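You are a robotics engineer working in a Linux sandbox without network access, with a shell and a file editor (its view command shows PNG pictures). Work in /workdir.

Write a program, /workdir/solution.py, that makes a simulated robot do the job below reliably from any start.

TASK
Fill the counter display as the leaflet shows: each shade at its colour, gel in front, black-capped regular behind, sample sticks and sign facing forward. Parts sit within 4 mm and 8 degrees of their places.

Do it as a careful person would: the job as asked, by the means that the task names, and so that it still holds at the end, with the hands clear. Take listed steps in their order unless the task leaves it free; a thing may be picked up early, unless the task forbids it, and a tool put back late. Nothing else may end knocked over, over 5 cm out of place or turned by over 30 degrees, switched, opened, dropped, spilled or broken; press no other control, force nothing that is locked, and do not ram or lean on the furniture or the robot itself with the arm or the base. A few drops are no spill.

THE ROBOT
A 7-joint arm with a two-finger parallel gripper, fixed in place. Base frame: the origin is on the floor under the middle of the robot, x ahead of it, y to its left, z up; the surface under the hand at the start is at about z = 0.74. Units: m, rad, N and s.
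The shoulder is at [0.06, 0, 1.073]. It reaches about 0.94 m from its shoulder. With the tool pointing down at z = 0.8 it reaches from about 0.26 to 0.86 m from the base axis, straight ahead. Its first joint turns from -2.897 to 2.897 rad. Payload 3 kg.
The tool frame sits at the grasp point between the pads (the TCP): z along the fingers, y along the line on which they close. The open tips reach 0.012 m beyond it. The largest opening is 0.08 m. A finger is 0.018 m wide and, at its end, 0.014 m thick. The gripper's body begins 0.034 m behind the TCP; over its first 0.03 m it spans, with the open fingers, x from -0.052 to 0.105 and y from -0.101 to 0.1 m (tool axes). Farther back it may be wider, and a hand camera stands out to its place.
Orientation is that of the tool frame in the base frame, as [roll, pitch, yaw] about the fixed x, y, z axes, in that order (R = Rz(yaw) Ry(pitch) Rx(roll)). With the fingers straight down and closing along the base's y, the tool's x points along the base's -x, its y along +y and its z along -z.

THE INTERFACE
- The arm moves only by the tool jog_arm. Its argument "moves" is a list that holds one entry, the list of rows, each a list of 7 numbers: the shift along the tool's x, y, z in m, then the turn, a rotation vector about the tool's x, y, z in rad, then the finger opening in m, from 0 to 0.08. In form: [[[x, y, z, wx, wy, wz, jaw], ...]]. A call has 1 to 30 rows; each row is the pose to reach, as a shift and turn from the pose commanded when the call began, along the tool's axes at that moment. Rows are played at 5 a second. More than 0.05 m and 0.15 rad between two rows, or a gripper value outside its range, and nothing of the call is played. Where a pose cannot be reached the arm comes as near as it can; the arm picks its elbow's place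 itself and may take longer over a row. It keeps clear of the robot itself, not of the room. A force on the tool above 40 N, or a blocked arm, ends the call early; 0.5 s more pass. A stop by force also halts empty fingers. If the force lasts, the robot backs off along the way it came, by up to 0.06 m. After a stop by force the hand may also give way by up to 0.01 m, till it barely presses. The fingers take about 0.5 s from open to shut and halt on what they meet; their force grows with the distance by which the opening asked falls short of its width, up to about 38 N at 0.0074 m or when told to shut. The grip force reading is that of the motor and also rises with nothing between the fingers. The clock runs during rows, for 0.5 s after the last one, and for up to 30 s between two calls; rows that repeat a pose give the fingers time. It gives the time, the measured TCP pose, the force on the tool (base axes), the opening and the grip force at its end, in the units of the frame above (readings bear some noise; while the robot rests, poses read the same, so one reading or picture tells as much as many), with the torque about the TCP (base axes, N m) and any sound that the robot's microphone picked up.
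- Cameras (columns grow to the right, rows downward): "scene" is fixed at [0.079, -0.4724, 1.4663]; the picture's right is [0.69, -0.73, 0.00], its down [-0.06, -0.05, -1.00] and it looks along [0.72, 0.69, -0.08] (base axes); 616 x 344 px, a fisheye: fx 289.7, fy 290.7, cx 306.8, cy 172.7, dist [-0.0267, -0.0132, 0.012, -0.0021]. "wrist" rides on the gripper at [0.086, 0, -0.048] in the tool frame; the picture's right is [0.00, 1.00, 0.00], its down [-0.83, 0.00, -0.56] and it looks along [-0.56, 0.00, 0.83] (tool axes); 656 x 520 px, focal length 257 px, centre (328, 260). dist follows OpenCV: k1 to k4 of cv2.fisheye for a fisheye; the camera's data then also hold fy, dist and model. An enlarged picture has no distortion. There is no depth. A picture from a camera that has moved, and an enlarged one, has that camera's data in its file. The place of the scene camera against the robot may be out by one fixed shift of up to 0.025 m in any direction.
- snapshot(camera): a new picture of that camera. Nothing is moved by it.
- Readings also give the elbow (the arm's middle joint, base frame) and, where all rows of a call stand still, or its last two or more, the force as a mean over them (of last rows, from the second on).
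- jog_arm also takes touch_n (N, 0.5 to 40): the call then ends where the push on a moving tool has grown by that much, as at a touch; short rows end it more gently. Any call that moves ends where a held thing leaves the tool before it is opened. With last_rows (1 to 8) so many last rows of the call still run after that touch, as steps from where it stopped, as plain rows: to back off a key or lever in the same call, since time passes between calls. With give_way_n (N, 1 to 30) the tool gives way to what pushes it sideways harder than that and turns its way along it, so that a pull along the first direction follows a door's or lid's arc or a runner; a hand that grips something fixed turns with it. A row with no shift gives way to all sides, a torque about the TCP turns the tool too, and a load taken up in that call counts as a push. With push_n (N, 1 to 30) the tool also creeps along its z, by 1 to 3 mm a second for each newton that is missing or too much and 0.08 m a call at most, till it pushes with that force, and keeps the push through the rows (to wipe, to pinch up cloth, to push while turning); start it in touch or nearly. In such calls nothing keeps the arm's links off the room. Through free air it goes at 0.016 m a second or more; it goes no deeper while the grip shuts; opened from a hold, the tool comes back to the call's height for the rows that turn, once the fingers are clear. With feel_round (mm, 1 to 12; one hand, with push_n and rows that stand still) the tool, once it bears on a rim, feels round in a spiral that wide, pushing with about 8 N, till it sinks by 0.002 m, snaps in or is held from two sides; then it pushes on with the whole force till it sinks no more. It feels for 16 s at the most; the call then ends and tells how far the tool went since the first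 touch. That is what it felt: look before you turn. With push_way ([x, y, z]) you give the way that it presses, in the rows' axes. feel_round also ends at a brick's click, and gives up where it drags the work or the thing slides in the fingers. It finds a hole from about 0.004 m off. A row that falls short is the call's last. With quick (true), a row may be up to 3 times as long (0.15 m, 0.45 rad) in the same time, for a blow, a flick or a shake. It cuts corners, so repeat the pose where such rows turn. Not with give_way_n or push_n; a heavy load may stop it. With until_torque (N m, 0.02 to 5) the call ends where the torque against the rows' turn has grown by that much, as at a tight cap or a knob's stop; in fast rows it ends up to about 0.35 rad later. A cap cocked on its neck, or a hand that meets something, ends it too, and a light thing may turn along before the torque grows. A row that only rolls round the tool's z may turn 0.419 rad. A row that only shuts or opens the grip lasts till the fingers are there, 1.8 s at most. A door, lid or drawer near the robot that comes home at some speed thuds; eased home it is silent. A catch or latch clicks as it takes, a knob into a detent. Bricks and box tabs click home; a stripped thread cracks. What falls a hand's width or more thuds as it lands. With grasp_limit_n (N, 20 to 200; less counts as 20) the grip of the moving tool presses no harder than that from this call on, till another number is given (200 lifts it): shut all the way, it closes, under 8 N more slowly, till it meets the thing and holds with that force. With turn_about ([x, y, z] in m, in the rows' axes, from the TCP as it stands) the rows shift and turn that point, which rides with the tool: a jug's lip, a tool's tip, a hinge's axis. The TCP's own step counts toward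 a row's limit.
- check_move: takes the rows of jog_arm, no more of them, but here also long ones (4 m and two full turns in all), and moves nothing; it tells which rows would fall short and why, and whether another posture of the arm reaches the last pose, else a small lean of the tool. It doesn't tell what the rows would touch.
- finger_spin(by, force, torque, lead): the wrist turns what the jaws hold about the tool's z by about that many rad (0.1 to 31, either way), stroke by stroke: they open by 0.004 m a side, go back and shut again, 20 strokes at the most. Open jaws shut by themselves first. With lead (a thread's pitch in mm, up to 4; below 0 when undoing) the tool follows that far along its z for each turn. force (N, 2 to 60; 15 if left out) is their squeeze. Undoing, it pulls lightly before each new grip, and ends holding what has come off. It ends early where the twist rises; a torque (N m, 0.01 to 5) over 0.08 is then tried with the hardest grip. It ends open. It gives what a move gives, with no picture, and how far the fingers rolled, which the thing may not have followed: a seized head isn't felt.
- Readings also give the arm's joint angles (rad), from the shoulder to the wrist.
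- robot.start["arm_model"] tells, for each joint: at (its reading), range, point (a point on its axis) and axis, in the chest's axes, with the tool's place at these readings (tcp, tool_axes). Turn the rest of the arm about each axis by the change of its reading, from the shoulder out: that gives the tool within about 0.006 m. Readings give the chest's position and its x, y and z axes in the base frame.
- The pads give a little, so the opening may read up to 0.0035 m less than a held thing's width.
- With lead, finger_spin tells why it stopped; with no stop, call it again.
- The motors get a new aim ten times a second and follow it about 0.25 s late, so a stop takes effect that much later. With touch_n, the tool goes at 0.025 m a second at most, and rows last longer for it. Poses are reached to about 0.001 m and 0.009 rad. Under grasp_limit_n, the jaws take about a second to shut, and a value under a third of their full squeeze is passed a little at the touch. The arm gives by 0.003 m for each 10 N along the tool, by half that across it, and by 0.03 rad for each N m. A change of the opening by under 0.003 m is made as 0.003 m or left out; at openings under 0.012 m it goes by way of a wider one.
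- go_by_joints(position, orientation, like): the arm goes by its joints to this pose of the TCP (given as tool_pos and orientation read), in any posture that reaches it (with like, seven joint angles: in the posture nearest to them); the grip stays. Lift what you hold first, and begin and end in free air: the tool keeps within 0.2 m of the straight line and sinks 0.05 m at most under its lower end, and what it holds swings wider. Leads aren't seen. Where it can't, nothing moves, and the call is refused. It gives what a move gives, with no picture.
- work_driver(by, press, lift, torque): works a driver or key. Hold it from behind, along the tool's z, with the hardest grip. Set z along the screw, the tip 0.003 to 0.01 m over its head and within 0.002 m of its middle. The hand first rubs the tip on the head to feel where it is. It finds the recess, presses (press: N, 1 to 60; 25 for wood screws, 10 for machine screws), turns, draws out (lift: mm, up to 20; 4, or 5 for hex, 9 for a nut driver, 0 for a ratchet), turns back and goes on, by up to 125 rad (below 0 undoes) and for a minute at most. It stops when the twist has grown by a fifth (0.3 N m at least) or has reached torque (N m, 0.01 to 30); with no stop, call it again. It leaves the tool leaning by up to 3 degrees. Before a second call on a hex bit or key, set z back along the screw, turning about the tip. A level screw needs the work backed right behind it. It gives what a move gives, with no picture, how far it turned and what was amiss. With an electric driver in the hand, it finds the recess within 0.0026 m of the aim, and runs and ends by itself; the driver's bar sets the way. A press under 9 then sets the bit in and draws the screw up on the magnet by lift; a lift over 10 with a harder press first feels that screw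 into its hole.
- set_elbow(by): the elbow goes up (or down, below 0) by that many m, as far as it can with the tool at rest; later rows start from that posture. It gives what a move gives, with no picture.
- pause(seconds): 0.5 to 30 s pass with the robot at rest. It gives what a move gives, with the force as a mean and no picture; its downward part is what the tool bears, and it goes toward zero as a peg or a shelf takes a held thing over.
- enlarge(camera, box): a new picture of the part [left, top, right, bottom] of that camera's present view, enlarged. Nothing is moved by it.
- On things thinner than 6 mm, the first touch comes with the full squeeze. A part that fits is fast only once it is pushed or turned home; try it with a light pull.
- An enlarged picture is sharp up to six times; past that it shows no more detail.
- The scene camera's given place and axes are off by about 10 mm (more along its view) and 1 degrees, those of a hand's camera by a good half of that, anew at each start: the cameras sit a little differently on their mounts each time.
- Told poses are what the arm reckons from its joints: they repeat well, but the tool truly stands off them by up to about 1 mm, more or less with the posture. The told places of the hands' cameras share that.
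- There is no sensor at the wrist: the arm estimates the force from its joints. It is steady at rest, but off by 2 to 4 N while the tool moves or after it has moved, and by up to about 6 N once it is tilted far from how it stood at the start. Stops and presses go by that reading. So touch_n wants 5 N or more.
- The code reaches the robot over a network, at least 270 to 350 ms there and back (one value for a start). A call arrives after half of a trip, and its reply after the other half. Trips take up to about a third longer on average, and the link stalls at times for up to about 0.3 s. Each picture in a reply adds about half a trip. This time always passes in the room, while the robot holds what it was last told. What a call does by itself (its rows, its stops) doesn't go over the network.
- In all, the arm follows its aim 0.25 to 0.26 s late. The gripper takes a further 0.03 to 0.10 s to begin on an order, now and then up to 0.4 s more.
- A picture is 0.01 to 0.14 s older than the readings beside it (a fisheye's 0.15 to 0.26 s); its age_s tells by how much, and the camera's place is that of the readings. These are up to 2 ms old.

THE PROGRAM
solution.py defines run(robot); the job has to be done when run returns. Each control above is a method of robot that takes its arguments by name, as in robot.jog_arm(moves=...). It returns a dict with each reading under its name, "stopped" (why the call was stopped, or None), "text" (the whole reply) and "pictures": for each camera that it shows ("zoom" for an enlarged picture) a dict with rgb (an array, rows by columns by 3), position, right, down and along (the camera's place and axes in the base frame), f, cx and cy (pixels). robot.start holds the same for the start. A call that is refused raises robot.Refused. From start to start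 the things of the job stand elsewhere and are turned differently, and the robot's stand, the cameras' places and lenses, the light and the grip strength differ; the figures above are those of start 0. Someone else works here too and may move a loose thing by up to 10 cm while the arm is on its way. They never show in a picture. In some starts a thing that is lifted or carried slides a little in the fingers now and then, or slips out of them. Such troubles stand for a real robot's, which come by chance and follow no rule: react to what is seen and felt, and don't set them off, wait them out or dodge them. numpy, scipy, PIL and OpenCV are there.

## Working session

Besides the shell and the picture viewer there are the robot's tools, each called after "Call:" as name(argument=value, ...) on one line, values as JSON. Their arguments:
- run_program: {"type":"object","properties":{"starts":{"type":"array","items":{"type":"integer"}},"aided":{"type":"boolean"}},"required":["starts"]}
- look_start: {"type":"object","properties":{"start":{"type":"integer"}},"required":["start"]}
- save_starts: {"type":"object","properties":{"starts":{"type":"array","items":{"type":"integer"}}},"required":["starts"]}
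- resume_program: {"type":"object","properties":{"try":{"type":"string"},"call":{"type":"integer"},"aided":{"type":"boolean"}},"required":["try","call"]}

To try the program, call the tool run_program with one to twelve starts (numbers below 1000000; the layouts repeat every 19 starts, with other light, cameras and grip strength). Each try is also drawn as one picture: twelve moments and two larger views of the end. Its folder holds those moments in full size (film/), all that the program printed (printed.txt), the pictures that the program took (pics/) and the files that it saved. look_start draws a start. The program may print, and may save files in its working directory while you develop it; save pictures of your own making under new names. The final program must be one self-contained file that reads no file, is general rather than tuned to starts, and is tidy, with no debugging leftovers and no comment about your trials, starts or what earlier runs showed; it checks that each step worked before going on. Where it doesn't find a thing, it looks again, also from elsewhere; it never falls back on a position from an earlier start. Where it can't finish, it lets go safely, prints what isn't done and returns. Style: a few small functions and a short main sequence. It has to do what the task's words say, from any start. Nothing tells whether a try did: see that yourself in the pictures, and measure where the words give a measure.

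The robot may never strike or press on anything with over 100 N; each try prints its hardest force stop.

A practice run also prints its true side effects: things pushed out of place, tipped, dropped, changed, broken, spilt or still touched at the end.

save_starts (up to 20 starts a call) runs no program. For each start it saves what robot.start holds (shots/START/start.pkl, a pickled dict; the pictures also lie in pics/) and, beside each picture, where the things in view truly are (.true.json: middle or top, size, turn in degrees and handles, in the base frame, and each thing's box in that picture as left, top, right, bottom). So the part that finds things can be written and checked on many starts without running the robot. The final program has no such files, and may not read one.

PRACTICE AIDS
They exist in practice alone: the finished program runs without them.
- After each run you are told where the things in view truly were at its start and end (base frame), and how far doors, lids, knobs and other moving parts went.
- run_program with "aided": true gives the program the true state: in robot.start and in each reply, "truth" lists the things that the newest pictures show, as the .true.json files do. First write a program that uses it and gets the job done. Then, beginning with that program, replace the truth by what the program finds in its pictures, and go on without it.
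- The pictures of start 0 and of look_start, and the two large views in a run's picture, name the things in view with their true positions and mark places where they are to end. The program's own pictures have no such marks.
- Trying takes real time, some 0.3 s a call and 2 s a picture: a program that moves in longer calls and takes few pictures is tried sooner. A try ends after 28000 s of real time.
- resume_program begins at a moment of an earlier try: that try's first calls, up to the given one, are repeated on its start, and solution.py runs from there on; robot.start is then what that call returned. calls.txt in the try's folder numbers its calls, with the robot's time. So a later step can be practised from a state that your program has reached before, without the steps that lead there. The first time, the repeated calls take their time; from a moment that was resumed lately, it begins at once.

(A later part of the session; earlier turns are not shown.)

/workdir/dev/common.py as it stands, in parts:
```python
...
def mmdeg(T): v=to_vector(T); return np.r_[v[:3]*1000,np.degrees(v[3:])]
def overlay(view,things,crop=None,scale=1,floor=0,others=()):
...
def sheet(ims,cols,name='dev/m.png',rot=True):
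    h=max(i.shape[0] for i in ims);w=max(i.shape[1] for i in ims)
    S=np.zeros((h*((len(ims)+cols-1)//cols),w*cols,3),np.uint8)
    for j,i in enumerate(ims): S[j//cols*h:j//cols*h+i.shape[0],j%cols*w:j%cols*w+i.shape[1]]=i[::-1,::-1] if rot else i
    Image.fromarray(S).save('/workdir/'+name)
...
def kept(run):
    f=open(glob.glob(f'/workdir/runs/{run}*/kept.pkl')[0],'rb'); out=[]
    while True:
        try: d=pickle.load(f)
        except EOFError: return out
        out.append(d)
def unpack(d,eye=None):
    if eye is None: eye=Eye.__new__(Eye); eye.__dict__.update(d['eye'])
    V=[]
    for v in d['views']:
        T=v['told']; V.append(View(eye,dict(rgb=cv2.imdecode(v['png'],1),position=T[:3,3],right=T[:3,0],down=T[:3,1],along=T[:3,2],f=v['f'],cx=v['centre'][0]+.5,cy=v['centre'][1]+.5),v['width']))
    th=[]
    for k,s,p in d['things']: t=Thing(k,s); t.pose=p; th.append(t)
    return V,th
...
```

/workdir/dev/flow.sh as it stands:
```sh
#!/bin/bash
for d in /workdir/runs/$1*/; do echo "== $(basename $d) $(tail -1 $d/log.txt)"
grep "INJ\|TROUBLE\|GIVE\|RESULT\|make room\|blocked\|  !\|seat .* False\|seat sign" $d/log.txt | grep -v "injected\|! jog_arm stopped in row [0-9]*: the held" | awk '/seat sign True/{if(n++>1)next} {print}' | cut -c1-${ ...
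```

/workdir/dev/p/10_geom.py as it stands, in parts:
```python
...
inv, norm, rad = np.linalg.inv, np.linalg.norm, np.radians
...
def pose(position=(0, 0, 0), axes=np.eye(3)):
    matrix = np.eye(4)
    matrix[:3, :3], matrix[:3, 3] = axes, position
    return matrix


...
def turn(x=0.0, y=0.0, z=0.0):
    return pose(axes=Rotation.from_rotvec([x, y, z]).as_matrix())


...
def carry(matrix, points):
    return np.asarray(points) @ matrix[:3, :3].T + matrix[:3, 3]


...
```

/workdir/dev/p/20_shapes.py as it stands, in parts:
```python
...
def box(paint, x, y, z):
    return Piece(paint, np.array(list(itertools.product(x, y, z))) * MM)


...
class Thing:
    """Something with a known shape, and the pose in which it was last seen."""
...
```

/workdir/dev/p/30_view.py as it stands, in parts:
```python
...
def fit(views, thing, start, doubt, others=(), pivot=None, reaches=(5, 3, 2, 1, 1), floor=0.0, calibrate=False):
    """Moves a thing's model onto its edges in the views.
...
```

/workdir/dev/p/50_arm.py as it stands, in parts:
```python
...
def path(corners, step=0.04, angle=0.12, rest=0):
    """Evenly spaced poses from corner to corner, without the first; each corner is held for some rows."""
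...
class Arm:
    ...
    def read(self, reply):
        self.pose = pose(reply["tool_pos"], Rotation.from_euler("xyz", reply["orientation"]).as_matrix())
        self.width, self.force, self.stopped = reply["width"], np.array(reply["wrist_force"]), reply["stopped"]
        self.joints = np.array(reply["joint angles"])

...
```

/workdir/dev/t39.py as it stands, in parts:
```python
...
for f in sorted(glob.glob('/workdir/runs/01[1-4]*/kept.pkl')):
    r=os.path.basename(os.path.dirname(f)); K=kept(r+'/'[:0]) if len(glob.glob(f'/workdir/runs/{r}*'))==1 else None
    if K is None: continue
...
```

```bash
cd /workdir; cat > dev/t43.py <<'EOF'
exec(open('/workdir/dev/common.py').read())
K=kept(sys.argv[1]); calls=list(map(int,sys.argv[2].split(','))); ims=[]
for d in K:
    if d['tag'] in('held','look','trouble','seat') and d['call'] in calls:
        V,th=unpack(d); 
        if d['tag']=='look': th[0].pose=d['place']
        ims.append(overlay(V[0],th) if len(sys.argv)<4 else V[0].raw); print(d['tag'],d['call'],mmdeg(inv(V[0].tool)@th[0].pose) if th else '')
sheet(ims,2)
EOF
python3 dev/t43.py 017_start52 208,307,1289,56,64 raw; python3 - <<'EOF'
exec(open('/workdir/dev/common.py').read())
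for d in kept('017_start52'):
    if d['tag']=='held' and d['things'][0][0]=='stick' and d['call']<320:
        V,th=unpack(d); t=d['truth'].get(th[0].shade+' sample stick')
        print(d['call'],th[0].name, None if t is None else (np.array(t.get('middle') or t.get('top'))-carry(th[0].pose,th[0].middle))*1000, t and {k:v for k,v in t.items() if k not in('box','name','middle')})
EOF
```

```text
seat 56 [  81.8     0.37  114.73  108.71 -108.68  -32.27]
held 208 [  52.03    0.89   76.34  102.58 -102.47  -39.31]
held 307 [  55.54    0.44   74.37  100.91 -101.11  -41.56]
held 1289 [  46.91    0.89   80.73  105.27 -105.19  -36.  ]Traceback (most recent call last):
  File "<stdin>", line 5, in <module>
TypeError: unsupported operand type(s) for -: 'NoneType' and 'float'
```

View /workdir/dev/m.png

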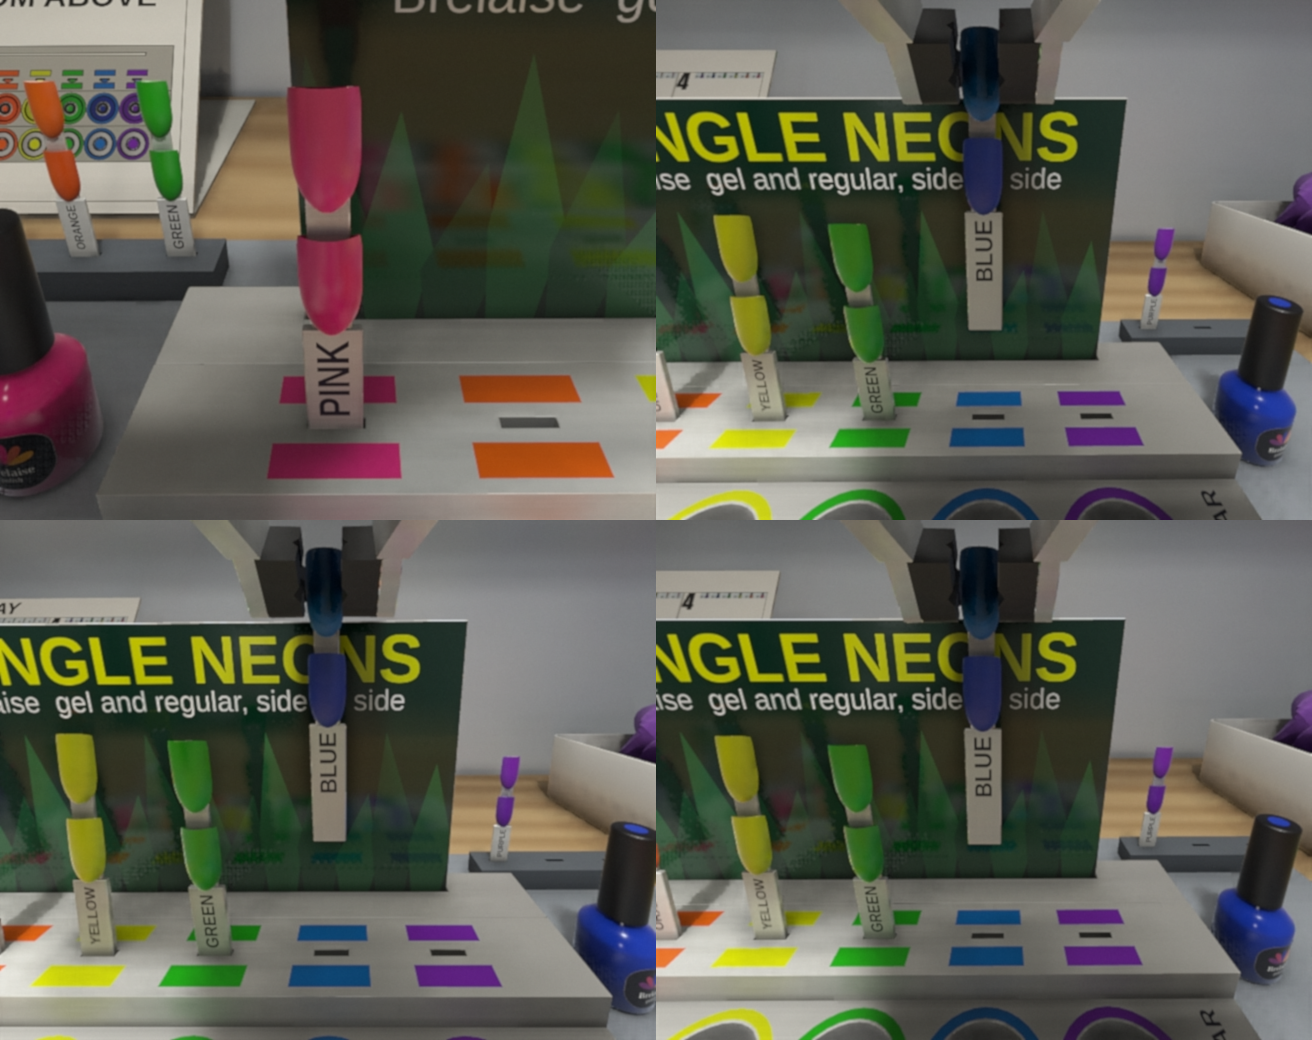

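```bash
cd /workdir; python3 - <<'EOF'
exec(open('/workdir/dev/common.py').read())
last=0
for d in kept('017_start52'):
    if d['tag']=='held' and d['things'][0][0]=='stick' and d['call']<1320:
        V,th=unpack(d); t=d['truth'].get(th[0].shade+' sample stick')
        if d['call']<50: print(t)
        if t is None: continue
        if d['call']>320 and d['call']-last<20: last=d['call']; continue
        last=d['call']
        m=[v for k,v in t.items() if k.startswith(('mid','top','cen'))][0]
        print(d['call'],th[0].name,(np.array(m)-carry(th[0].pose,th[0].middle))*1000, mmdeg(inv(V[0].tool)@th[0].pose)[:3],{k:v for k,v in t.items() if k.startswith(('size','turn','tilt'))})
EOF
```

```text
50 pink stick [ 0.31 -1.55 -0.73] [51.12  0.38 73.16] {'size': [0.012, 0.004, 0.1], 'tilt': 1}
66 orange stick [ 0.17 -0.37 -1.53] [31.4   0.42 83.06] {'size': [0.012, 0.004, 0.1], 'tilt': 0}
82 yellow stick [ 0.22 -0.99 -1.55] [68.08  0.28 58.14] {'size': [0.012, 0.004, 0.1], 'tilt': 1}
104 green stick [ 0.82  1.03 -0.34] [27.17  0.35 85.58] {'size': [0.012, 0.004, 0.1], 'tilt': 1}
115 green stick [ 0.84 -0.32 -0.96] [23.07  0.43 86.34] {'size': [0.012, 0.004, 0.1], 'tilt': 3}
208 blue stick [ 0.48  1.48 -1.59] [52.03  0.89 76.34] {'size': [0.012, 0.004, 0.1], 'tilt': 1}
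219 blue stick [ 0.19  1.99 -1.09] [53.4   0.81 75.3 ] {'size': [0.012, 0.004, 0.1], 'tilt': 4}
230 blue stick [ 0.25  2.19 -1.42] [53.49  0.83 75.18] {'size': [0.012, 0.004, 0.1], 'tilt': 4}
241 blue stick [ 0.17  2.18 -1.13] [53.78  0.85 74.94] {'size': [0.012, 0.004, 0.1], 'tilt': 4}
252 blue stick [-0.07  2.26 -0.62] [54.95  0.32 74.96] {'size': [0.012, 0.004, 0.1], 'tilt': 3}
263 blue stick [-0.03  3.08 -0.95] [56.41  0.1  73.64] {'size': [0.012, 0.004, 0.1], 'tilt': 4}
274 blue stick [-0.1   2.41 -0.32] [55.56  0.08 74.31] {'size': [0.012, 0.004, 0.1], 'tilt': 5}
285 blue stick [ 0.02  2.14 -0.27] [55.35  0.12 74.53] {'size': [0.012, 0.004, 0.1], 'tilt': 4}
296 blue stick [ 0.18  2.77 -0.85] [56.61  0.13 73.46] {'size': [0.012, 0.004, 0.1], 'tilt': 4}
307 blue stick [ 0.36  1.82 -1.1 ] [55.54  0.44 74.37] {'size': [0.012, 0.004, 0.1], 'tilt': 5}
362 blue stick [ 0.06  2.66 -1.35] [54.13  0.7  74.39] {'size': [0.012, 0.004, 0.1], 'tilt': 2}
517 blue stick [ 0.82  1.42 -0.84] [51.98  0.49 77.64] {'size': [0.012, 0.004, 0.1], 'tilt': 2}
672 blue stick [ 0.57  1.41 -0.82] [52.54  0.34 78.19] {'size': [0.012, 0.004, 0.1], 'tilt': 2}
827 blue stick [ 0.02  2.44 -0.99] [51.89  0.9  77.27] {'size': [0.012, 0.004, 0.1], 'tilt': 3}
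981 blue stick [ 0.74  2.62 -1.46] [53.06  0.34 75.  ] {'size': [0.012, 0.004, 0.1], 'tilt': 2}
1135 blue stick [ 0.59  1.66 -1.4 ] [50.    0.17 77.44] {'size': [0.012, 0.004, 0.1], 'tilt': 3}
1289 blue stick [ 0.99 -1.92 -1.48] [46.91  0.89 80.73] {'size': [0.012, 0.004, 0.1], 'tilt': 2}
```

```bash
cd /workdir; cat > dev/t44.py <<'EOF'
exec(open('/workdir/dev/common.py').read())
K=kept(sys.argv[1]); calls=list(map(int,sys.argv[2].split(','))); ims=[]
for d in K:
    if d['tag'] in('held',) and d['call'] in calls:
        V,th=unpack(d); 
        ims.append(overlay(V[0],th[:1],crop=(240,900),scale=2.6)); print(d['call'],V[0].f)
sheet(ims,6)
EOF
python3 dev/t44.py 017_start52 50,82,208,307,981,1289
```

```text
50 291.6
82 286.0
208 319.4
307 305.9
981 317.1
1289 314.2
```

View /workdir/dev/m.png

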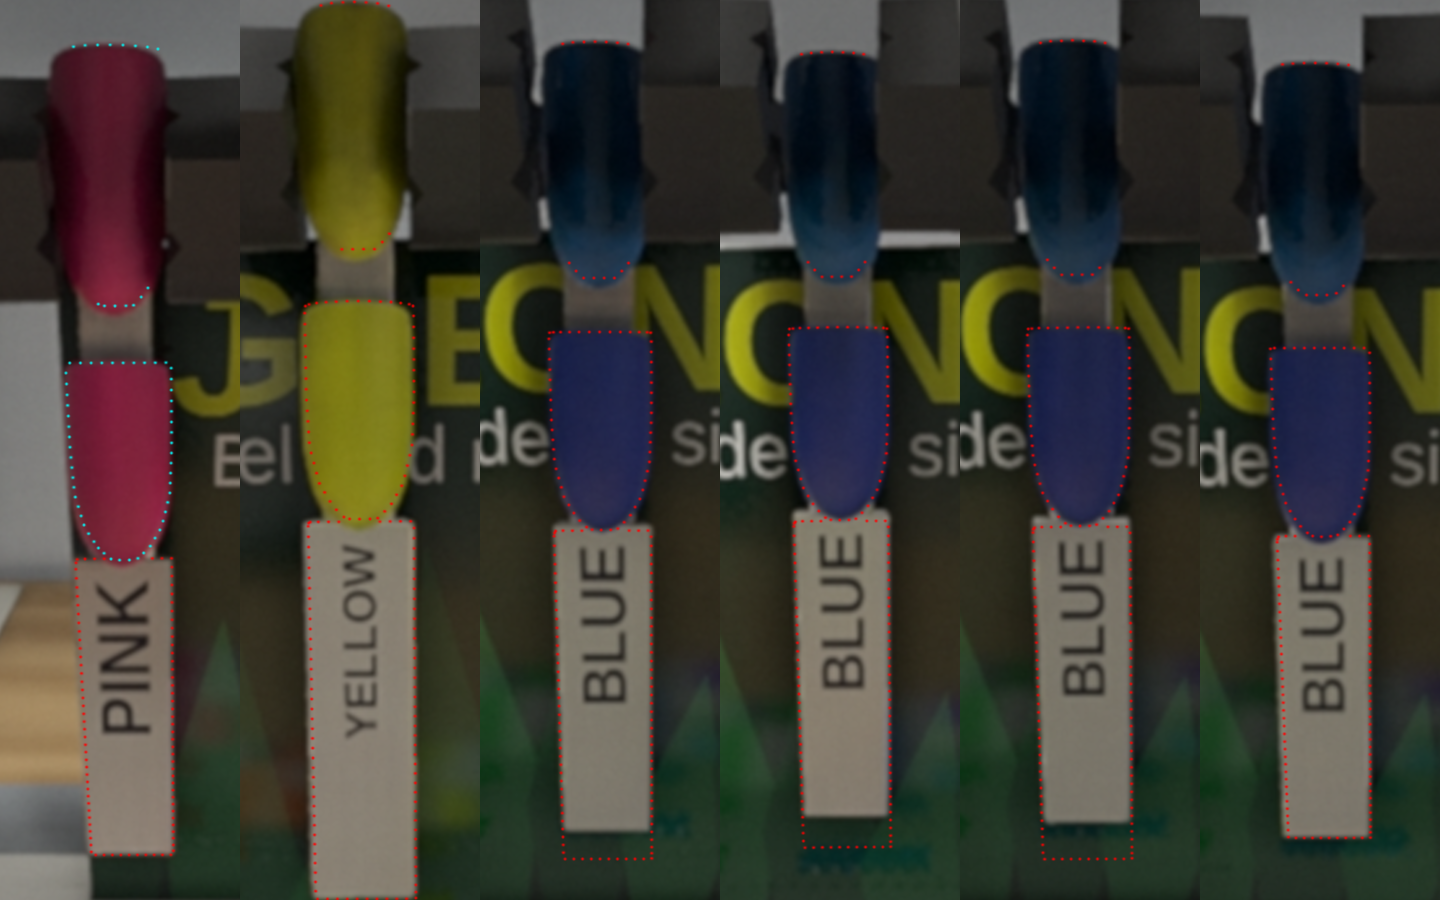

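```bash
cd /workdir; cat > dev/t45.py <<'EOF'
exec(open('/workdir/dev/common.py').read())
import re,os
F=Thing('stick','pink'); F.kind='foot'; F.pieces=[box("white",(-6.05,6.05),(-1,1),(0,10))]; F.looks=[F.pieces]
TR=[(0, 0), (0, -1), (0, 1), (0, 0), (1, -2), (-1, 2), (0, 0), (-1, -1), (1, 1), (0, 0), (0, -3), (0, 3),(0, 0), (0, -5), (0, 5), (0, 0), (2, 0), (-2, 0), (0, 0), (0, -7), (0, 7), (0, 0), (0, -4), (0, 4),(0, 0), (0, -9), (0, 9), (0, 0), (0, -2), (0, 2)]
for r in sys.argv[1:]:
  for folder in sorted(glob.glob(f'/workdir/runs/{r}*')):
    run=os.path.basename(folder); L=[(int(l[1:l.index(']')]),l) for l in open(folder+'/log.txt') if l.startswith('[')]
    out=[];last=-99
    for d in kept(run):
        if d['tag']=='held' and d['things'][0][0]=='stick':
            V,th=unpack(d); p=th[0]; v=V[0]
            new,share=fit(V,F,p.pose,(0.05,0.05,0.05,0.4,4,0.05),pivot=v.tool,reaches=(8,5,3,2,1))
            delta=(inv(th[1].pose)[:3,:3]@(new-p.pose)[:3,3])*1000
            nxt=[l for c,l in L if c>d['call']][:6]; res=''
            for l in nxt:
                if 'try end' in l: res+='x'
                elif 'bottom' in l: res=res[:-1]+'O'; break
                else: break
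            first=d['call']-last>14; last=d['call']
            if first or 'O' in res: out.append('%s%s%d(%.1f %.1f|%.2f)%s'%('' if first else '..',p.shade[:2],np.degrees(np.arccos(-v.tool[2,2])),delta[0],delta[1],share,res))
    print(run[:3],run[9:],' '.join(out[:14]))
EOF
python3 dev/t45.py 017_ 013_ 012_ 2>&1 | cut -c1-330
```

```text
017 42 pi19(0.1 0.5|0.62)O or19(0.0 3.5|0.67)xxx ..or20(0.0 0.1|0.67)O ye19(-0.0 0.1|0.67)O gr14(0.0 0.1|0.67)O bl14(-0.0 0.1|0.67)O pu14(0.0 0.2|0.64)O
017 44 pi19(-0.0 0.2|0.67)O or19(-0.1 4.2|0.64)xxx ..or21(0.0 0.1|0.67)O ye14(0.0 0.1|0.67)O gr14(0.0 0.2|0.67)O bl19(-0.0 0.1|0.67)O pu9(-0.1 0.1|0.60)O
017 52 pi35(0.0 0.1|0.64)O or19(0.1 0.2|0.64)O ye49(-0.0 0.0|0.53)xxO gr14(-0.0 5.1|0.44)xxx ..gr16(0.0 0.1|0.62)xO bl39(-0.2 5.4|0.64)xxx bl39(-0.2 8.0|0.62)xxx bl39(-0.0 6.0|0.53)xxx bl39(-0.1 5.5|0.64)xxx bl39(-0.2 6.3|0.52)xxx bl39(-0.2 7.2|0.60)xxx bl39(-0.0 5.5|0.60)xxx bl39(-0.1 0.1|0.43)xO pu14(0.0 0.2|0.49)O
017 66 pi25(-0.0 0.1|0.67)O or20(0.0 0.1|0.67)O ye15(-0.0 0.1|0.67)O gr50(-0.0 0.1|0.67) gr49(-0.1 0.0|0.67) gr50(-0.0 0.1|0.67) gr50(-0.1 0.1|0.67) bl15(-0.0 0.1|0.67)O pu10(0.0 0.1|0.67)O gr50(-0.0 0.1|0.67) gr50(-0.0 0.0|0.67) gr50(0.0 0.1|0.67) gr45(-0.0 0.1|0.67)O
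013 26 
013 29 
013 31 
013 34 
012 20 pi30(-0.0 0.1|0.67)O or19(-0.1 0.3|0.67)O ye29(-0.0 0.2|0.67)O gr14(0.0 0.1|0.67)O bl14(-0.1 0.3|0.67)O pu24(-0.1 0.1|0.67)O
012 21 pi24(-0.0 0.2|0.67)O or19(-0.1 0.1|0.67)O ye19(-0.1 0.1|0.67)O gr19(-0.0 0.2|0.67)O bl14(-0.1 0.1|0.67)O pu19(-0.1 0.1|0.67)O
012 22 pi25(0.0 0.2|0.67)O or19(0.0 0.2|0.67)O ye19(-0.0 0.1|0.67)O gr20(-0.0 0.1|0.67)O bl19(0.0 0.1|0.67)O pu9(-0.0 0.1|0.60)O
012 23 pi19(-0.0 0.1|0.60)xxx ..pi19(-0.0 0.1|0.67)O or20(0.0 0.1|0.60)O ye20(0.0 0.1|0.62)O gr15(-0.0 0.0|0.53)xxx ..gr14(-0.0 0.0|0.53)O bl10(-0.1 -0.4|0.27)xxx ..bl10(0.1 0.0|0.62)O pu15(0.0 0.1|0.64)O
012 24 pi24(0.0 0.1|0.60)O or20(-0.0 0.1|0.67)O ye14(0.0 0.1|0.67)O gr14(-0.0 0.1|0.67)O bl9(-0.0 0.1|0.67)O pu9(-0.0 0.1|0.67)O
012 25 pi20(-0.0 0.2|0.67)O or19(-0.0 0.1|0.67)O ye14(0.0 0.2|0.67)O gr14(-0.1 0.2|0.67)O bl19(-0.0 0.1|0.67)O pu9(-0.0 0.1|0.67)O
```

```bash
cd /workdir; awk -F'[][]' '$2>80 && $2<420' runs/017_start66/log.txt | grep -v "seat.*True\|found [a-z]* \(reg\|gel\)\|  ! jog" | cut -c1-140 | head -80
```

```text
[82]   try end [ 0.35  0.33 -2.67  0.03 -0.06  0.14] [-1.6  1.1 -1. ]
[83]   bottom [ -0.17  -0.05 -16.37  -0.08  -0.06   0.15] [-0.1  1.  -0.6]
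[86] green stick 0.77 take (-185 143 97 h-0 t16>-1) leave (22 32 134 h-0 t15>-0)
[89]   look 0.94 [ 0.45 -0.22  0.1   1.91  0.17 -0.01]
[92]   grip 12.20 [-0.3  0.9  0.2] [ 0.41  0.72 -0.28  1.79  0.34  0.35 -0.07]
[93] TROUBLE the arm was stopped (stopped in row 22: the held thing left the tool; the commanded pose is now the measured one)
[119]   display 0.90 [-0.28  0.6  -0.42]
[119]   found green stick 0.88 [ 16.72 -55.35  42.16 112.83  -0.08  -0.23]
[120] unwind [ 0.97 -0.47 -1.08  2.31 -0.46  1.11  0.17]
[121]    to [-0.17 -0.21 -0.02  2.33 -0.01  1.02 -0.18] [ 0.01 -0.21  0.47 -0.03  0.09  0.18]
[121] green stick 0.97 take (17 -113 20 h-0 t22>180) leave (351 -232 16 h-129 t45>51)
[124]   look 0.86 [-0.61  0.19 -0.69  0.   -0.09 -0.  ]
[127]   dip -1.47 [-0.4  0.6  0.5] False
[128]   grip 11.70 [-0.5  0.7  0.6] [-0.18  0.53 -0.03  2.2  -0.08  0.79 -0.14]
[132]   set down -2.71
[157]   display 0.91 [-0.38  0.03 -0.1 ]
[157]   found green stick 0.69 [ 392.28 -272.25    6.96   43.07  -96.41 -100.49]
[157] green stick 0.67 take (324 -211 17 h48 t48>-132) leave (346 -216 89 h30 t50>30)
[158] make room ['yellow regular', 'pink gel', 'purple regular']
[158] yellow regular 0.83 take (349 -117 74 h0 t8>-0) leave (-320 -200 74 h150 t8>150)
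[161]   look 0.88 [-0.08  0.08  0.18 -0.05 -0.03 -0.  ]
[164]   grip 17.90 [ 0.1  0.2 -1.2] [-0.48  0.62 -0.31  1.96  0.53  0.55 -1.17]
[165] TROUBLE the arm was stopped (stopped in row 4: the held thing left the tool; the commanded pose is now the measured one)
[191]   display 0.91 [ 0.04 -0.01 -0.05]
[191]   found green stick 0.86 [ 394.04 -272.72    3.74   43.59  -98.19  -99.48]
[191] green stick 1.24 take (326 -211 17 h48 t49>-132) leave (360 -218 88 h-0 t50>-0)
[192] make room ['yellow regular', 'pink gel', 'purple regular']
[192] yellow regular 0.83 take (352 -117 74 h0 t8>-0) leave (-320 -200 74 h150 t8>150)
[195]   look 0.88 [-0.01 -0.08  0.15 -0.04 -0.03 -0.  ]
[198]   grip 17.90 [-0.9  0.7 -0.7] [-0.4   0.64 -0.39  1.94  0.62  0.57 -1.22]
[201]   held 0.77 [ 0.86 -0.72 -0.58  0.15 -0.1  -0.02]
[203]   set down 1.23
[205] green stick 1.20 take (326 -211 17 h48 t49>-132) leave (360 -218 88 h-0 t50>-0)
[206] make room ['pink gel', 'purple regular', 'orange gel']
[206] pink gel 1.67 take (206 -213 67 h60 t16>60) leave (40 -200 67 h150 t16>150)
[209]   look 0.90 [ 0.13 -0.75  0.2   0.03 -0.18 -0.  ]
[212]   grip 17.90 [-2.5  0.3  0. ] [-0.3   0.35 -0.41  2.42  0.78  0.6  -2.43]
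[213] TROUBLE the arm was stopped (stopped in row 6: the held thing left the tool; the commanded pose is now the measured one)
[239]   display 0.90 [-0.14 -0.01 -0.08]
[239]   found green stick 0.83 [ 394.58 -272.84    2.6    43.76  -99.15  -99.01]
[239] green stick 1.40 take (327 -211 16 h48 t50>-132) leave (360 -220 88 h-0 t50>-0)
[240] make room ['pink gel', 'purple regular', 'orange gel']
[240] pink gel 1.64 take (207 -212 67 h60 t16>60) leave (40 -200 67 h150 t16>150)
[244]   look 0.91 [ 0.06 -0.61  0.18 -0.01 -0.15 -0.  ]
[247]   grip 17.70 [-1.   0.  -0.4] [-0.05  0.41 -0.65  2.41  0.92  0.66 -2.52]
[248] TROUBLE the arm was stopped (stopped in row 5: the held thing left the tool; the commanded pose is now the measured one)
[253] unwind [ 0.   -0.21 -0.19  2.33 -0.05  1.02 -0.16]
[254]    to [-0.16 -0.21 -0.03  2.33 -0.01  1.02 -0.19] [ 0.31 -0.21  0.27  0.04 -0.03 -0.12]
[276]   display 0.93 [0.11 0.06 0.08]
[276]   found green stick 0.87 [ 394.78 -273.2     2.43   43.84  -99.72  -98.75]
[276] green stick 3.00 take (327 -211 18 h48 t41>-133) leave (360 -222 87 h-0 t60>-0)
[280]   look 0.88 [ 1.65 -0.15  1.91 -0.    0.07  0.  ]
[283]   dip -4.81 [-0.1  1.4  1.2] True
[284]   grip 11.10 [0.1 0.9 0.8] [-0.25  0.72 -0.47  2.1  -0.75  0.6  -0.79]
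[288]   set down -0.70
[312]   display 0.92 [-0.31  0.06  0.22]
[312]   found green stick 0.89 [ 359.26 -176.58    1.84   -5.18  126.93 -122.86]
[312] green stick 1.40 take (362 -212 15 h5 t2>4) leave (372 -250 15 h-129 t0>60)
[316]   look 0.86 [-0.18 -0.41 -0.95  0.01  0.4  -0.01]
[319]   dip -4.77 [-0.8  0.8  0.3] True
[320]   grip 11.20 [-0.7  0.9  0.9] [-0.85  0.64 -0.05  2.09  0.14  0.4  -1.1 ]
[324]   set down 1.05
[349]   display 0.90 [ 0.64 -0.05 -0.39]
[349]   found green stick 0.94 [ 398.74 -268.65    0.02  -83.3   -39.52   39.57]
[350] unwind [ 0.83 -0.37 -0.95  2.32 -0.35  1.07  0.07]
[351]    to [-0.17 -0.21 -0.02  2.33 -0.01  1.02 -0.19] [-0.09 -0.11 -0.34  0.04  0.09 -0.17]
[351] green stick 5.20 take (328 -210 18 h51 t40>-129) leave (22 14 136 h-0 t50>-0)
[355]   look 0.84 [-1.91  0.21  2.33  0.01  0.32  0.  ]
[358]   dip -5.60 [1.  0.8 1. ] True
[359]   grip 11.10 [1.1 0.4 0.7] [-0.42  0.67 -0.32  2.1  -0.94  0.64 -0.71]
[363]   held 0.82 [-0.34 -0.58  1.    0.22 -1.53 -0.13]
[363]   display 0.31 [ 0.37  0.44 -0.21]
[363] TROUBLE the display is not where it was
[369]   set down -0.56
[394]   display 0.91 [-0.37  0.04  0.09]
[394]   found green stick 0.92 [ 399.08 -269.79   -0.2   -83.27  -39.44   39.3 ]
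[394] green stick 5.20 take (328 -211 18 h50 t40>-129) leave (22 14 136 h-0 t50>-0)
[398]   look 0.82 [-1.67  0.18  2.26  0.01  0.33  0.  ]
[401]   dip -5.45 [1.3 0.8 1.4] True
[402]   grip 11.10 [1.2 0.8 1.4] [-0.31  0.7  -0.43  2.11 -0.84  0.58 -0.77]
```

```bash
cd /workdir; python3 dev/t43.py 017_start66 363,406; awk -F'[][]' '$2>420' runs/017_start66/log.txt | grep "TROUBLE\|GIVE\|display 0.[0-6]\| take .*leave (22" | cut -c1-110 | head -30
```

```text
held 363 [ 60.3   -0.99  71.27  98.6  -98.65 -44.63]
held 406 [ 61.48  -0.42  68.53  97.53 -97.47 -45.57]
[437] green stick 4.40 take (329 -211 18 h50 t40>-130) leave (22 14 136 h-0 t50>-0)
[449]   display 0.31 [ 0.92  0.34 -0.56]
[449] TROUBLE the display is not where it was
[480] green stick 4.40 take (331 -211 18 h49 t40>-130) leave (22 14 136 h-0 t50>-0)
[492]   display 0.29 [ 1.05  0.42 -0.38]
[492] TROUBLE the display is not where it was
[508] TROUBLE the arm was stopped (stopped in row 4: the held thing left the tool; the commanded pose is now t
[567] green stick 4.40 take (332 -211 18 h49 t40>-130) leave (22 14 136 h-0 t50>-0)
[579]   display 0.30 [ 0.24  0.48 -0.48]
[579] TROUBLE the display is not where it was
[610] green stick 4.40 take (332 -211 18 h49 t40>-131) leave (22 14 136 h-0 t50>-0)
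[622]   display 0.31 [ 1.03  0.47 -0.46]
[622] TROUBLE the display is not where it was
[653] green stick 4.40 take (333 -212 18 h48 t40>-131) leave (22 14 136 h-0 t50>-0)
[665]   display 0.30 [ 0.84  0.31 -0.5 ]
[665] TROUBLE the display is not where it was
[696] green stick 4.15 take (333 -213 19 h48 t45>-131) leave (22 14 136 h-0 t45>-0)
[765] green regular 2.91 take (333 68 74 h-60 t8>-61) leave (22 -8 111 h-0 t8>1)
[902] green gel 2.91 take (161 -200 67 h90 t8>91) leave (22 -56 86 h-0 t8>-0)
[944] TROUBLE the arm was stopped (stopped in row 7: the held thing left the tool; the commanded pose is now t
```

View /workdir/dev/m.png

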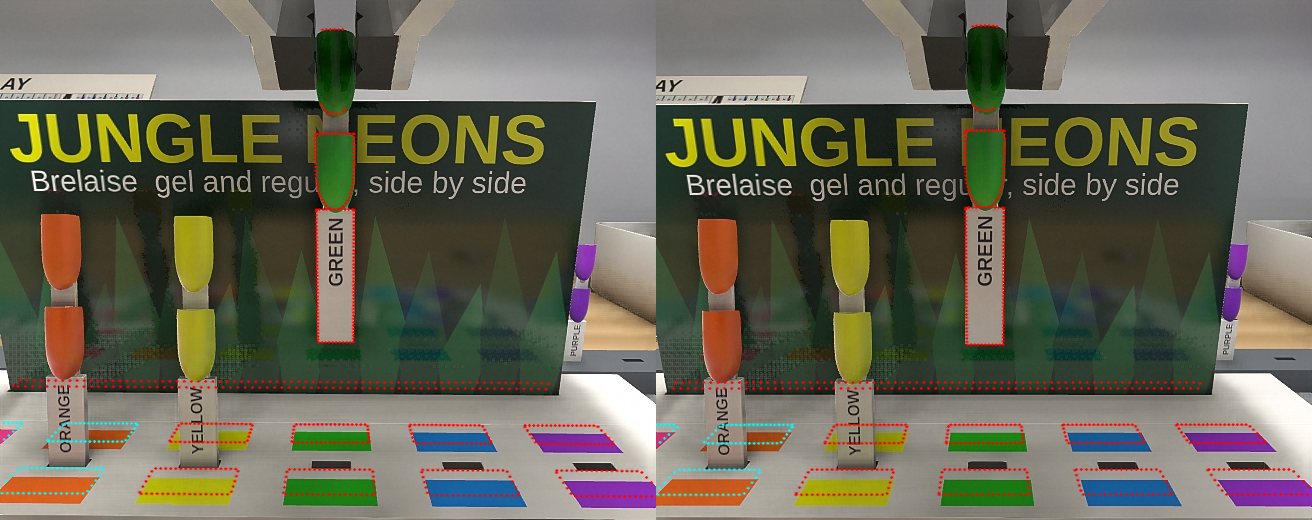

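```bash
cd /workdir; for r in runs/017_* runs/012_* runs/015_*; do head -1 $r/log.txt | cut -c1-170; done; awk -F'[][]' '$2<84 || ($2>696 && $2<730)' runs/017_start66/log.txt | grep "display\| take" | cut -c1-100; python3 - <<'EOF'
exec(open('/workdir/dev/common.py').read())
K=kept('017_start66')
for d in K:
    if d['tag']=='held' and d['call'] in (363,406,449,708,709,710) or (d['tag']=='held' and d['call']<84):
        V,th=unpack(d); D=th[1]; pl,sh=fit(V,D,D.pose,(8,8,8,1,1,1),reaches=(8,6,4,2,1,1)); print(d['call'],np.degrees(np.arccos(-V[0].tool[2,2])).round(),sh,mmdeg(inv(D.pose)@pl), pl[:3,3]*1000)
print(K[0]['truth'].get('stepped counter display'))
EOF
```

```text
[18] display [ 623.48 -185.33  740.55   -0.07    0.04  -91.11] 0.83 eye [ 0.19  6.39  7.87 -0.49  0.06  0.4 ] from [1.15 8.4  8.94]
[18] display [ 625.13 -140.53  739.87   -0.04    0.06  -89.97] 0.85 eye [ 3.14  5.84 11.3   0.08  0.32 -0.23] from [ 4.25  5.68 10.89]
[20] display [239.6  624.83 740.74  -0.05  -0.     0.01] 0.79 eye [-6.66  0.73  6.71 -0.06  0.13  0.17] from [-5.77  0.71  7.04]
[18] display [625.16 -91.   741.02  -0.04  -0.02 -90.02] 0.81 eye [-0.51  6.52  1.37  0.66  0.24 -0.2 ] from [0.62 2.35 1.61]
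[17] display [610.83 343.53 740.54  -0.07   0.04 -44.99] 0.85 eye [-4.73  3.93  6.37  0.27  0.34  0.18]
[17] display [541.   412.54 740.35  -0.05  -0.05 -45.02] 0.86 eye [-3.52 -5.1   6.31  0.26  0.14  0.3 ]
[17] display [540.51 412.25 739.55  -0.08   0.06 -45.02] 0.84 eye [ 5.1  -1.21 -0.87  0.18 -0.31  0.27]
[17] display [ 645.55 -188.43  746.04    0.04   -0.07  -90.79] 0.13 eye [  4.29   3.57 -12.43  -0.03  -0.25  -0.33]
[17] display [624.96 -89.06 740.24  -0.11   0.   -89.97] 0.84 eye [-1.59  3.4   8.92 -0.66  0.25  0.27]
[17] display [ 625.22 -140.31  740.43   -0.07    0.02  -89.97] 0.82 eye [-0.32 -1.48 -3.21  0.15 -0.31 -0.09]
[17] display [540.84 412.95 738.99  -0.01   0.05 -45.03] 0.86 eye [ 6.23  2.13  1.45 -0.24  0.04  0.37] from [7.   3.9  1.01]
[17] display [622.93 -89.98 739.91  -0.04   0.04 -89.93] 0.86 eye [ 3.74  5.59  2.79 -0.38 -0.74 -0.1 ] from [0.07 7.48 3.31]
[19] display [610.16 342.51 740.74  -0.06   0.04 -45.01] 0.78 eye [-2.74 -3.11 -0.01 -0.36 -0.05  0.04] from [-2.92 -1.88  1.12]
[18] display [625.16 -91.   741.02  -0.04  -0.02 -90.02] 0.81 eye [-0.51  6.52  1.37  0.66  0.24 -0.
[18]   display 0.81 [ 0.01 -0.01 -0.  ]
[18] sign 0.00 take (75 153 134 h90 t0>-157) leave (75 68 170 h90 tnan>-89)
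[27]   display 0.93 [-0.07 -0.06 -0.31]
[38] pink stick 2.33 take (228 143 97 h0 t26>0) leave (-110 32 133 h-0 t25>-0)
[48]   display 0.97 [ 0.96 -0.75  0.77]
[54] orange stick 2.23 take (-228 142 97 h-0 t22>0) leave (-65 31 134 h-0 t20>-0)
[64]   display 0.98 [-0.1  -0.03  0.01]
[70] yellow stick 0.77 take (271 142 97 h0 t16>1) leave (-21 31 134 h-0 t15>-0)
[80]   display 0.99 [-0.33  0.14  0.21]
[708]   display 0.95 [ 1.13 -2.58 -0.38]
[714] pink regular 0.01 take (-205 66 82 h-60 t8>-59) leave (-109 -10 110 h-0 t8>-1)
[724]   display 0.98 [-0.01  2.33  1.14]
27 4.0 0.8585503166783955 [-0.08 -0.02 -0.3   0.17 -0.04 -0.01] [625.13 -90.94 740.71]
48 25.0 0.9222462203023758 [ 0.92 -1.29  1.16 -0.44 -0.02 -0.07] [623.8  -91.86 741.86]
64 20.0 0.8827160493827161 [-0.09 -0.41  0.15 -0.46 -0.05 -0.01] [623.93 -91.81 741.63]
80 15.0 0.8708487084870848 [-0.34 -0.21  0.34 -0.4   0.04  0.02] [624.1  -91.46 741.83]
363 50.0 0.7938671209540034 [ 0.34 -3.48  0.06 -0.51 -0.02 -0.16] [621.64 -91.49 741.03]
406 50.0 0.7962648556876061 [ 0.96 -3.62 -0.02 -0.58 -0.04 -0.13] [621.54 -91.74 741.03]
449 50.0 0.8 [ 0.94 -3.49 -0.43 -0.48 -0.09 -0.09] [621.53 -91.8  740.65]
708 45.0 0.7281879194630873 [ 1.13 -3.13 -0.09 -0.48 -0.04 -0.15] [621.95 -92.11 741.04]
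{'name': 'stepped counter display', 'centre': [0.625, -0.09, 0.774], 'size': [0.316, 0.159, 0.052], 'yaw': -90.0, 'tilt': 0, 'foot_top_z': [0.748, 0.8]}
```

```bash
cd /workdir; python3 - <<'EOF'
exec(open('/workdir/dev/common.py').read())
for r in ['017_start42','017_start44','017_start52','017_start66','012_start20','012_start21','012_start22','012_start24']:
    K=kept(r); T=K[-1]['truth']; D=T['stepped counter display']
    F=pose(D['centre'])@turn(z=rad(D['yaw']))
    for k,t in T.items():
        if 'sign' in k or 'header' in k: print(r,k,carry(inv(F),t['centre'])*1000,t['tilt'],t['yaw']-D['yaw'])
print(list(T))
EOF
grep -h "seat sign" runs/017_*/log.txt | awk 'NR%6==1' | cut -c1-100
```

```text
[38]   seat sign True 0.98 [ 1.07 -2.63  0.18] [ 3.89 -0.02 -0.02]
[40]   seat sign True 0.97 [-0.77 -2.99  0.22] [ 4.04 -0.04  0.01]
[815]   seat sign True 0.70 [-0.8  -4.08  0.35] [3.54 0.17 0.12]
[2018]   seat sign True 0.63 [-0.4  -2.58 -0.9 ] [ 3.41 -0.05  0.08]
[119]   seat sign True 0.86 [ 0.54 -3.34 -0.45] [3.19 0.08 0.04]
[349]   seat sign True 0.85 [ 0.54 -3.35 -0.11] [3.28 0.03 0.07]
[653]   seat sign True 0.82 [ 0.8  -3.29 -0.05] [3.37 0.12 0.  ]Traceback (most recent call last):
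  File "<stdin>", line 3, in <module>
TypeError: list indices must be integers or slices, not str
```

```bash
cd /workdir; python3 - <<'EOF'
exec(open('/workdir/dev/common.py').read())
import os
for f in sorted(glob.glob('/workdir/runs/01[2-7]_*')):
    r=os.path.basename(f)
    if not os.path.exists(f+'/kept.pkl'): continue
    K=kept(r); T=K[-1]['truth']
    if not isinstance(T,dict): T={t['name']:t for t in T}
    if 'stepped counter display' not in T: continue
    D=T['stepped counter display']
    F=pose(D['centre'])@turn(z=rad(D['yaw']))
    for k,t in T.items():
        if 'sign' in k or 'header' in k: print(r,k,carry(inv(F),t['centre'])*1000,t['tilt'],t['yaw']-D['yaw'])
print(list(T))
EOF
grep -l -i "sign" shots/*/pics/*.true.json | head -3; grep -o '"name": "[^"]*"' -h shots/*/pics/*.true.json | sort | uniq -c | sort -rn | tail -12
```

```text
013_start29 green header sign [-0.   63.64 80.  ] 3 0.0
['stepped counter display', 'pink gel tester', 'pink regular tester', 'pink sample stick', 'orange gel tester', 'orange regular tester', 'orange sample stick', 'yellow gel tester', 'yellow regular tester', 'yellow sample stick', 'green gel tester', 'green regular tester', 'green sample stick', 'blue gel tester', 'blue regular tester', 'blue sample stick']
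shots/11/pics/000_scene.true.json
shots/11/pics/000_wrist.true.json
     38 "name": "green regular tester"
     38 "name": "blue regular tester"
     38 "name": "blue gel tester"
     36 "name": "pink sample stick"
     36 "name": "orange sample stick"
     36 "name": "green gel tester"
     36 "name": "blue sample stick"
     34 "name": "green sample stick"
      6 "name": "purple gel tester"
      2 "name": "purple sample stick"
      2 "name": "purple regular tester"
      2 "name": "green header sign"
```

```bash
cd /workdir; for d in runs/01[2-7]_*/; do echo "$(basename $d) $(grep -h 'seat sign' $d/log.txt | sed 's/.*True//; s/.*False/F/' | awk 'NR==1||NR==2||NR==4' | tr -s ' ' | tr '\n' '|')"; done | cut -c1-190; grep -h "stage (0, 17" runs/01[57]_*/log.txt | cut -c1-110
```

```text
012_start20  0.96 [-0.94 -2.83 -0.55] [ 3.36 -0.15 0.02]| 0.66 [-0.59 0.8 -0.78] [ 0.18 0.03 -0.04]|
012_start21  0.97 [ 0.15 -2.66 -0.38] [3.32 0.02 0.01]| 0.89 [-0.22 -2.92 -0.18] [ 3.45 -0.11 -0.04]|
012_start22  0.97 [-0.28 -2.91 -0.39] [ 3.33 0.05 -0.03]| 0.82 [-0.83 -3.62 -0.41] [3.52 0.05 0.1 ]| 0.75 [-0.36 -2.74 -1.39] [3.22 0.06 0.06]|
012_start23 
012_start24  0.90 [-0.44 -2.64 0.1 ] [3.17 0.11 0.01]| 0.63 [-0.67 -2.84 -0.94] [ 3.24 -0.05 -0.15]|
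012_start25  0.97 [-0.01 -2.91 -0.69] [ 3.27 -0.07 0.02]| 0.83 [-0.1 -3.59 -0.25] [ 3.55 -0.05 -0.04]| 0.75 [ 0.24 -2.83 -0.76] [ 3.4 -0.07 0.04]|
013_start26  0.98 [ 0.26 -3.09 -0.1 ] [ 3.67 -0.08 -0.04]| 0.85 [ 0.13 -3.61 -0.26] [3.21 0.08 0.03]|
013_start29  0.98 [ 0.49 -2.93 -0.12] [ 3.99 -0. 0.01]| 0.80 [ 0.52 -3.62 -0.13] [3.41 0.03 0.14]|
013_start31  0.98 [ 0.81 -2.92 -0.01] [ 3.83 0.01 -0.01]| 0.59 [ 0. -2.4 -1.53] [ 2.69 -0.26 -0.28]|
013_start34  0.99 [ 0.63 -3.3 0.28] [4.27 0.11 0.01]| 0.51 [ 0.62 -3.22 -1.11] [ 1.26 -0.25 -0.06]|
014_start40  0.98 [ 0.24 -2.98 -0.13] [ 3.84 -0.13 -0.01]| 0.82 [ 0.18 -3.7 -0.1 ] [3.26 0.02 0.14]| 0.84 [ 0.23 -3.74 -0.1 ] [3.09 0.03 0.05]|
014_start43  0.96 [ 0.3 -2.38 0.38] [ 4.08 -0.06 0. ]| 0.49 [ 0.27 -3.08 -0.5 ] [ 1.75 -0.05 0.04]| 0.49 [-0.2 -2.32 -0.86] [ 2.98 0.15 -0.4 ]|
014_start45  0.97 [-0.15 -2.55 -0.15] [ 3.9 -0.14 -0.07]| 0.71 [-0.4 -3.7 -0.2] [2.98 0.04 0.1 ]| 0.44 [-1.1 -2.3 -3.13] [ 0.65 -0.52 -0.17]|
015_start46  0.99 [-0.32 3.94 -0.88] [-2.57 -0.14 -0.02]| 0.84 [ 0.08 2.93 -0.05] [-3.76 -0.13 -0.01]| 0.78 [0.15 3.21 0.23] [-3.51 -0.06 0.02]|
015_start47  0.97 [ 0.07 -0.82 -0.48] [ 1.36 -0.06 0.02]| 0.78 [ 0.36 -1.39 -0.16] [ 0.47 -0.14 -0.06]| 0.78 [ 0.24 -1.41 -0.2 ] [ 0.63 -0.06 -0.14]|
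015_start49  0.97 [-0.71 -3. 0.36] [ 4.08 0.04 -0.02]| 0.71 [-0.74 -3.53 -0. ] [3.33 0.02 0.09]| 0.70 [-0.87 -3.75 -0.39] [3.22 0.14 0.12]|
016_start0 
017_start42  0.98 [ 1.07 -2.63 0.18] [ 3.89 -0.02 -0.02]| 0.80 [ 0.26 -3.88 0.06] [3.27 0.03 0.16]|
017_start44  0.98 [ 0.5 -1.06 0.04] [ 2.36 -0.01 -0.03]| 0.81 [ 0.41 -3.73 -0.21] [ 3.25 -0.03 -0.02]|
017_start52  0.97 [-0.77 -2.99 0.22] [ 4.04 -0.04 0.01]| 0.65 [-0.83 -4.11 -0.11] [3.26 0.1 0.15]| 0.66 [-0.8 -4.16 0.23] [3.51 0.11 0.12]|
017_start66  0.97 [ 0.75 -3.06 0.5 ] [3.46 0.01 0.01]| 0.86 [ 0.54 -3.34 -0.45] [3.19 0.08 0.04]| 0.85 [ 0.79 -3.34 -0.31] [3.23 0.05 0.01]|
[38]   stage (0, 17, 0) [ 1.75 -0.42  0.14  0.1  -0.2   0.4 ] [ 1.6 -3.6  1.9] None
[32]   stage (0, 17, 0) [ 1.14  0.04  0.59 -0.18  0.03  0.06] [ 1.3 -4.3  0.5] None
[46]   stage (0, 17, 0) [-2.11  0.79  1.49 -0.06  0.36  0.16] [0.2 1.3 3. ] None
[33]   stage (0, 17, 0) [ 1.43  0.32  0.22  0.04  0.01 -0.09] [ 1.  -3.1 -0.5] None
[35]   stage (0, 17, 0) [ 1.11 -0.1   2.09  0.12 -0.    0.34] [-0.2 -1.2  3.7] None
[35]   stage (0, 17, 0) [-1.99 -0.56  0.7   0.07  0.54 -0.39] [-1.4 -0.3  5.1] None
[33]   stage (0, 17, 0) [ 1.47 -0.26  1.13 -0.   -0.23  0.19] [-1.4 -0.6  3.7] None
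```

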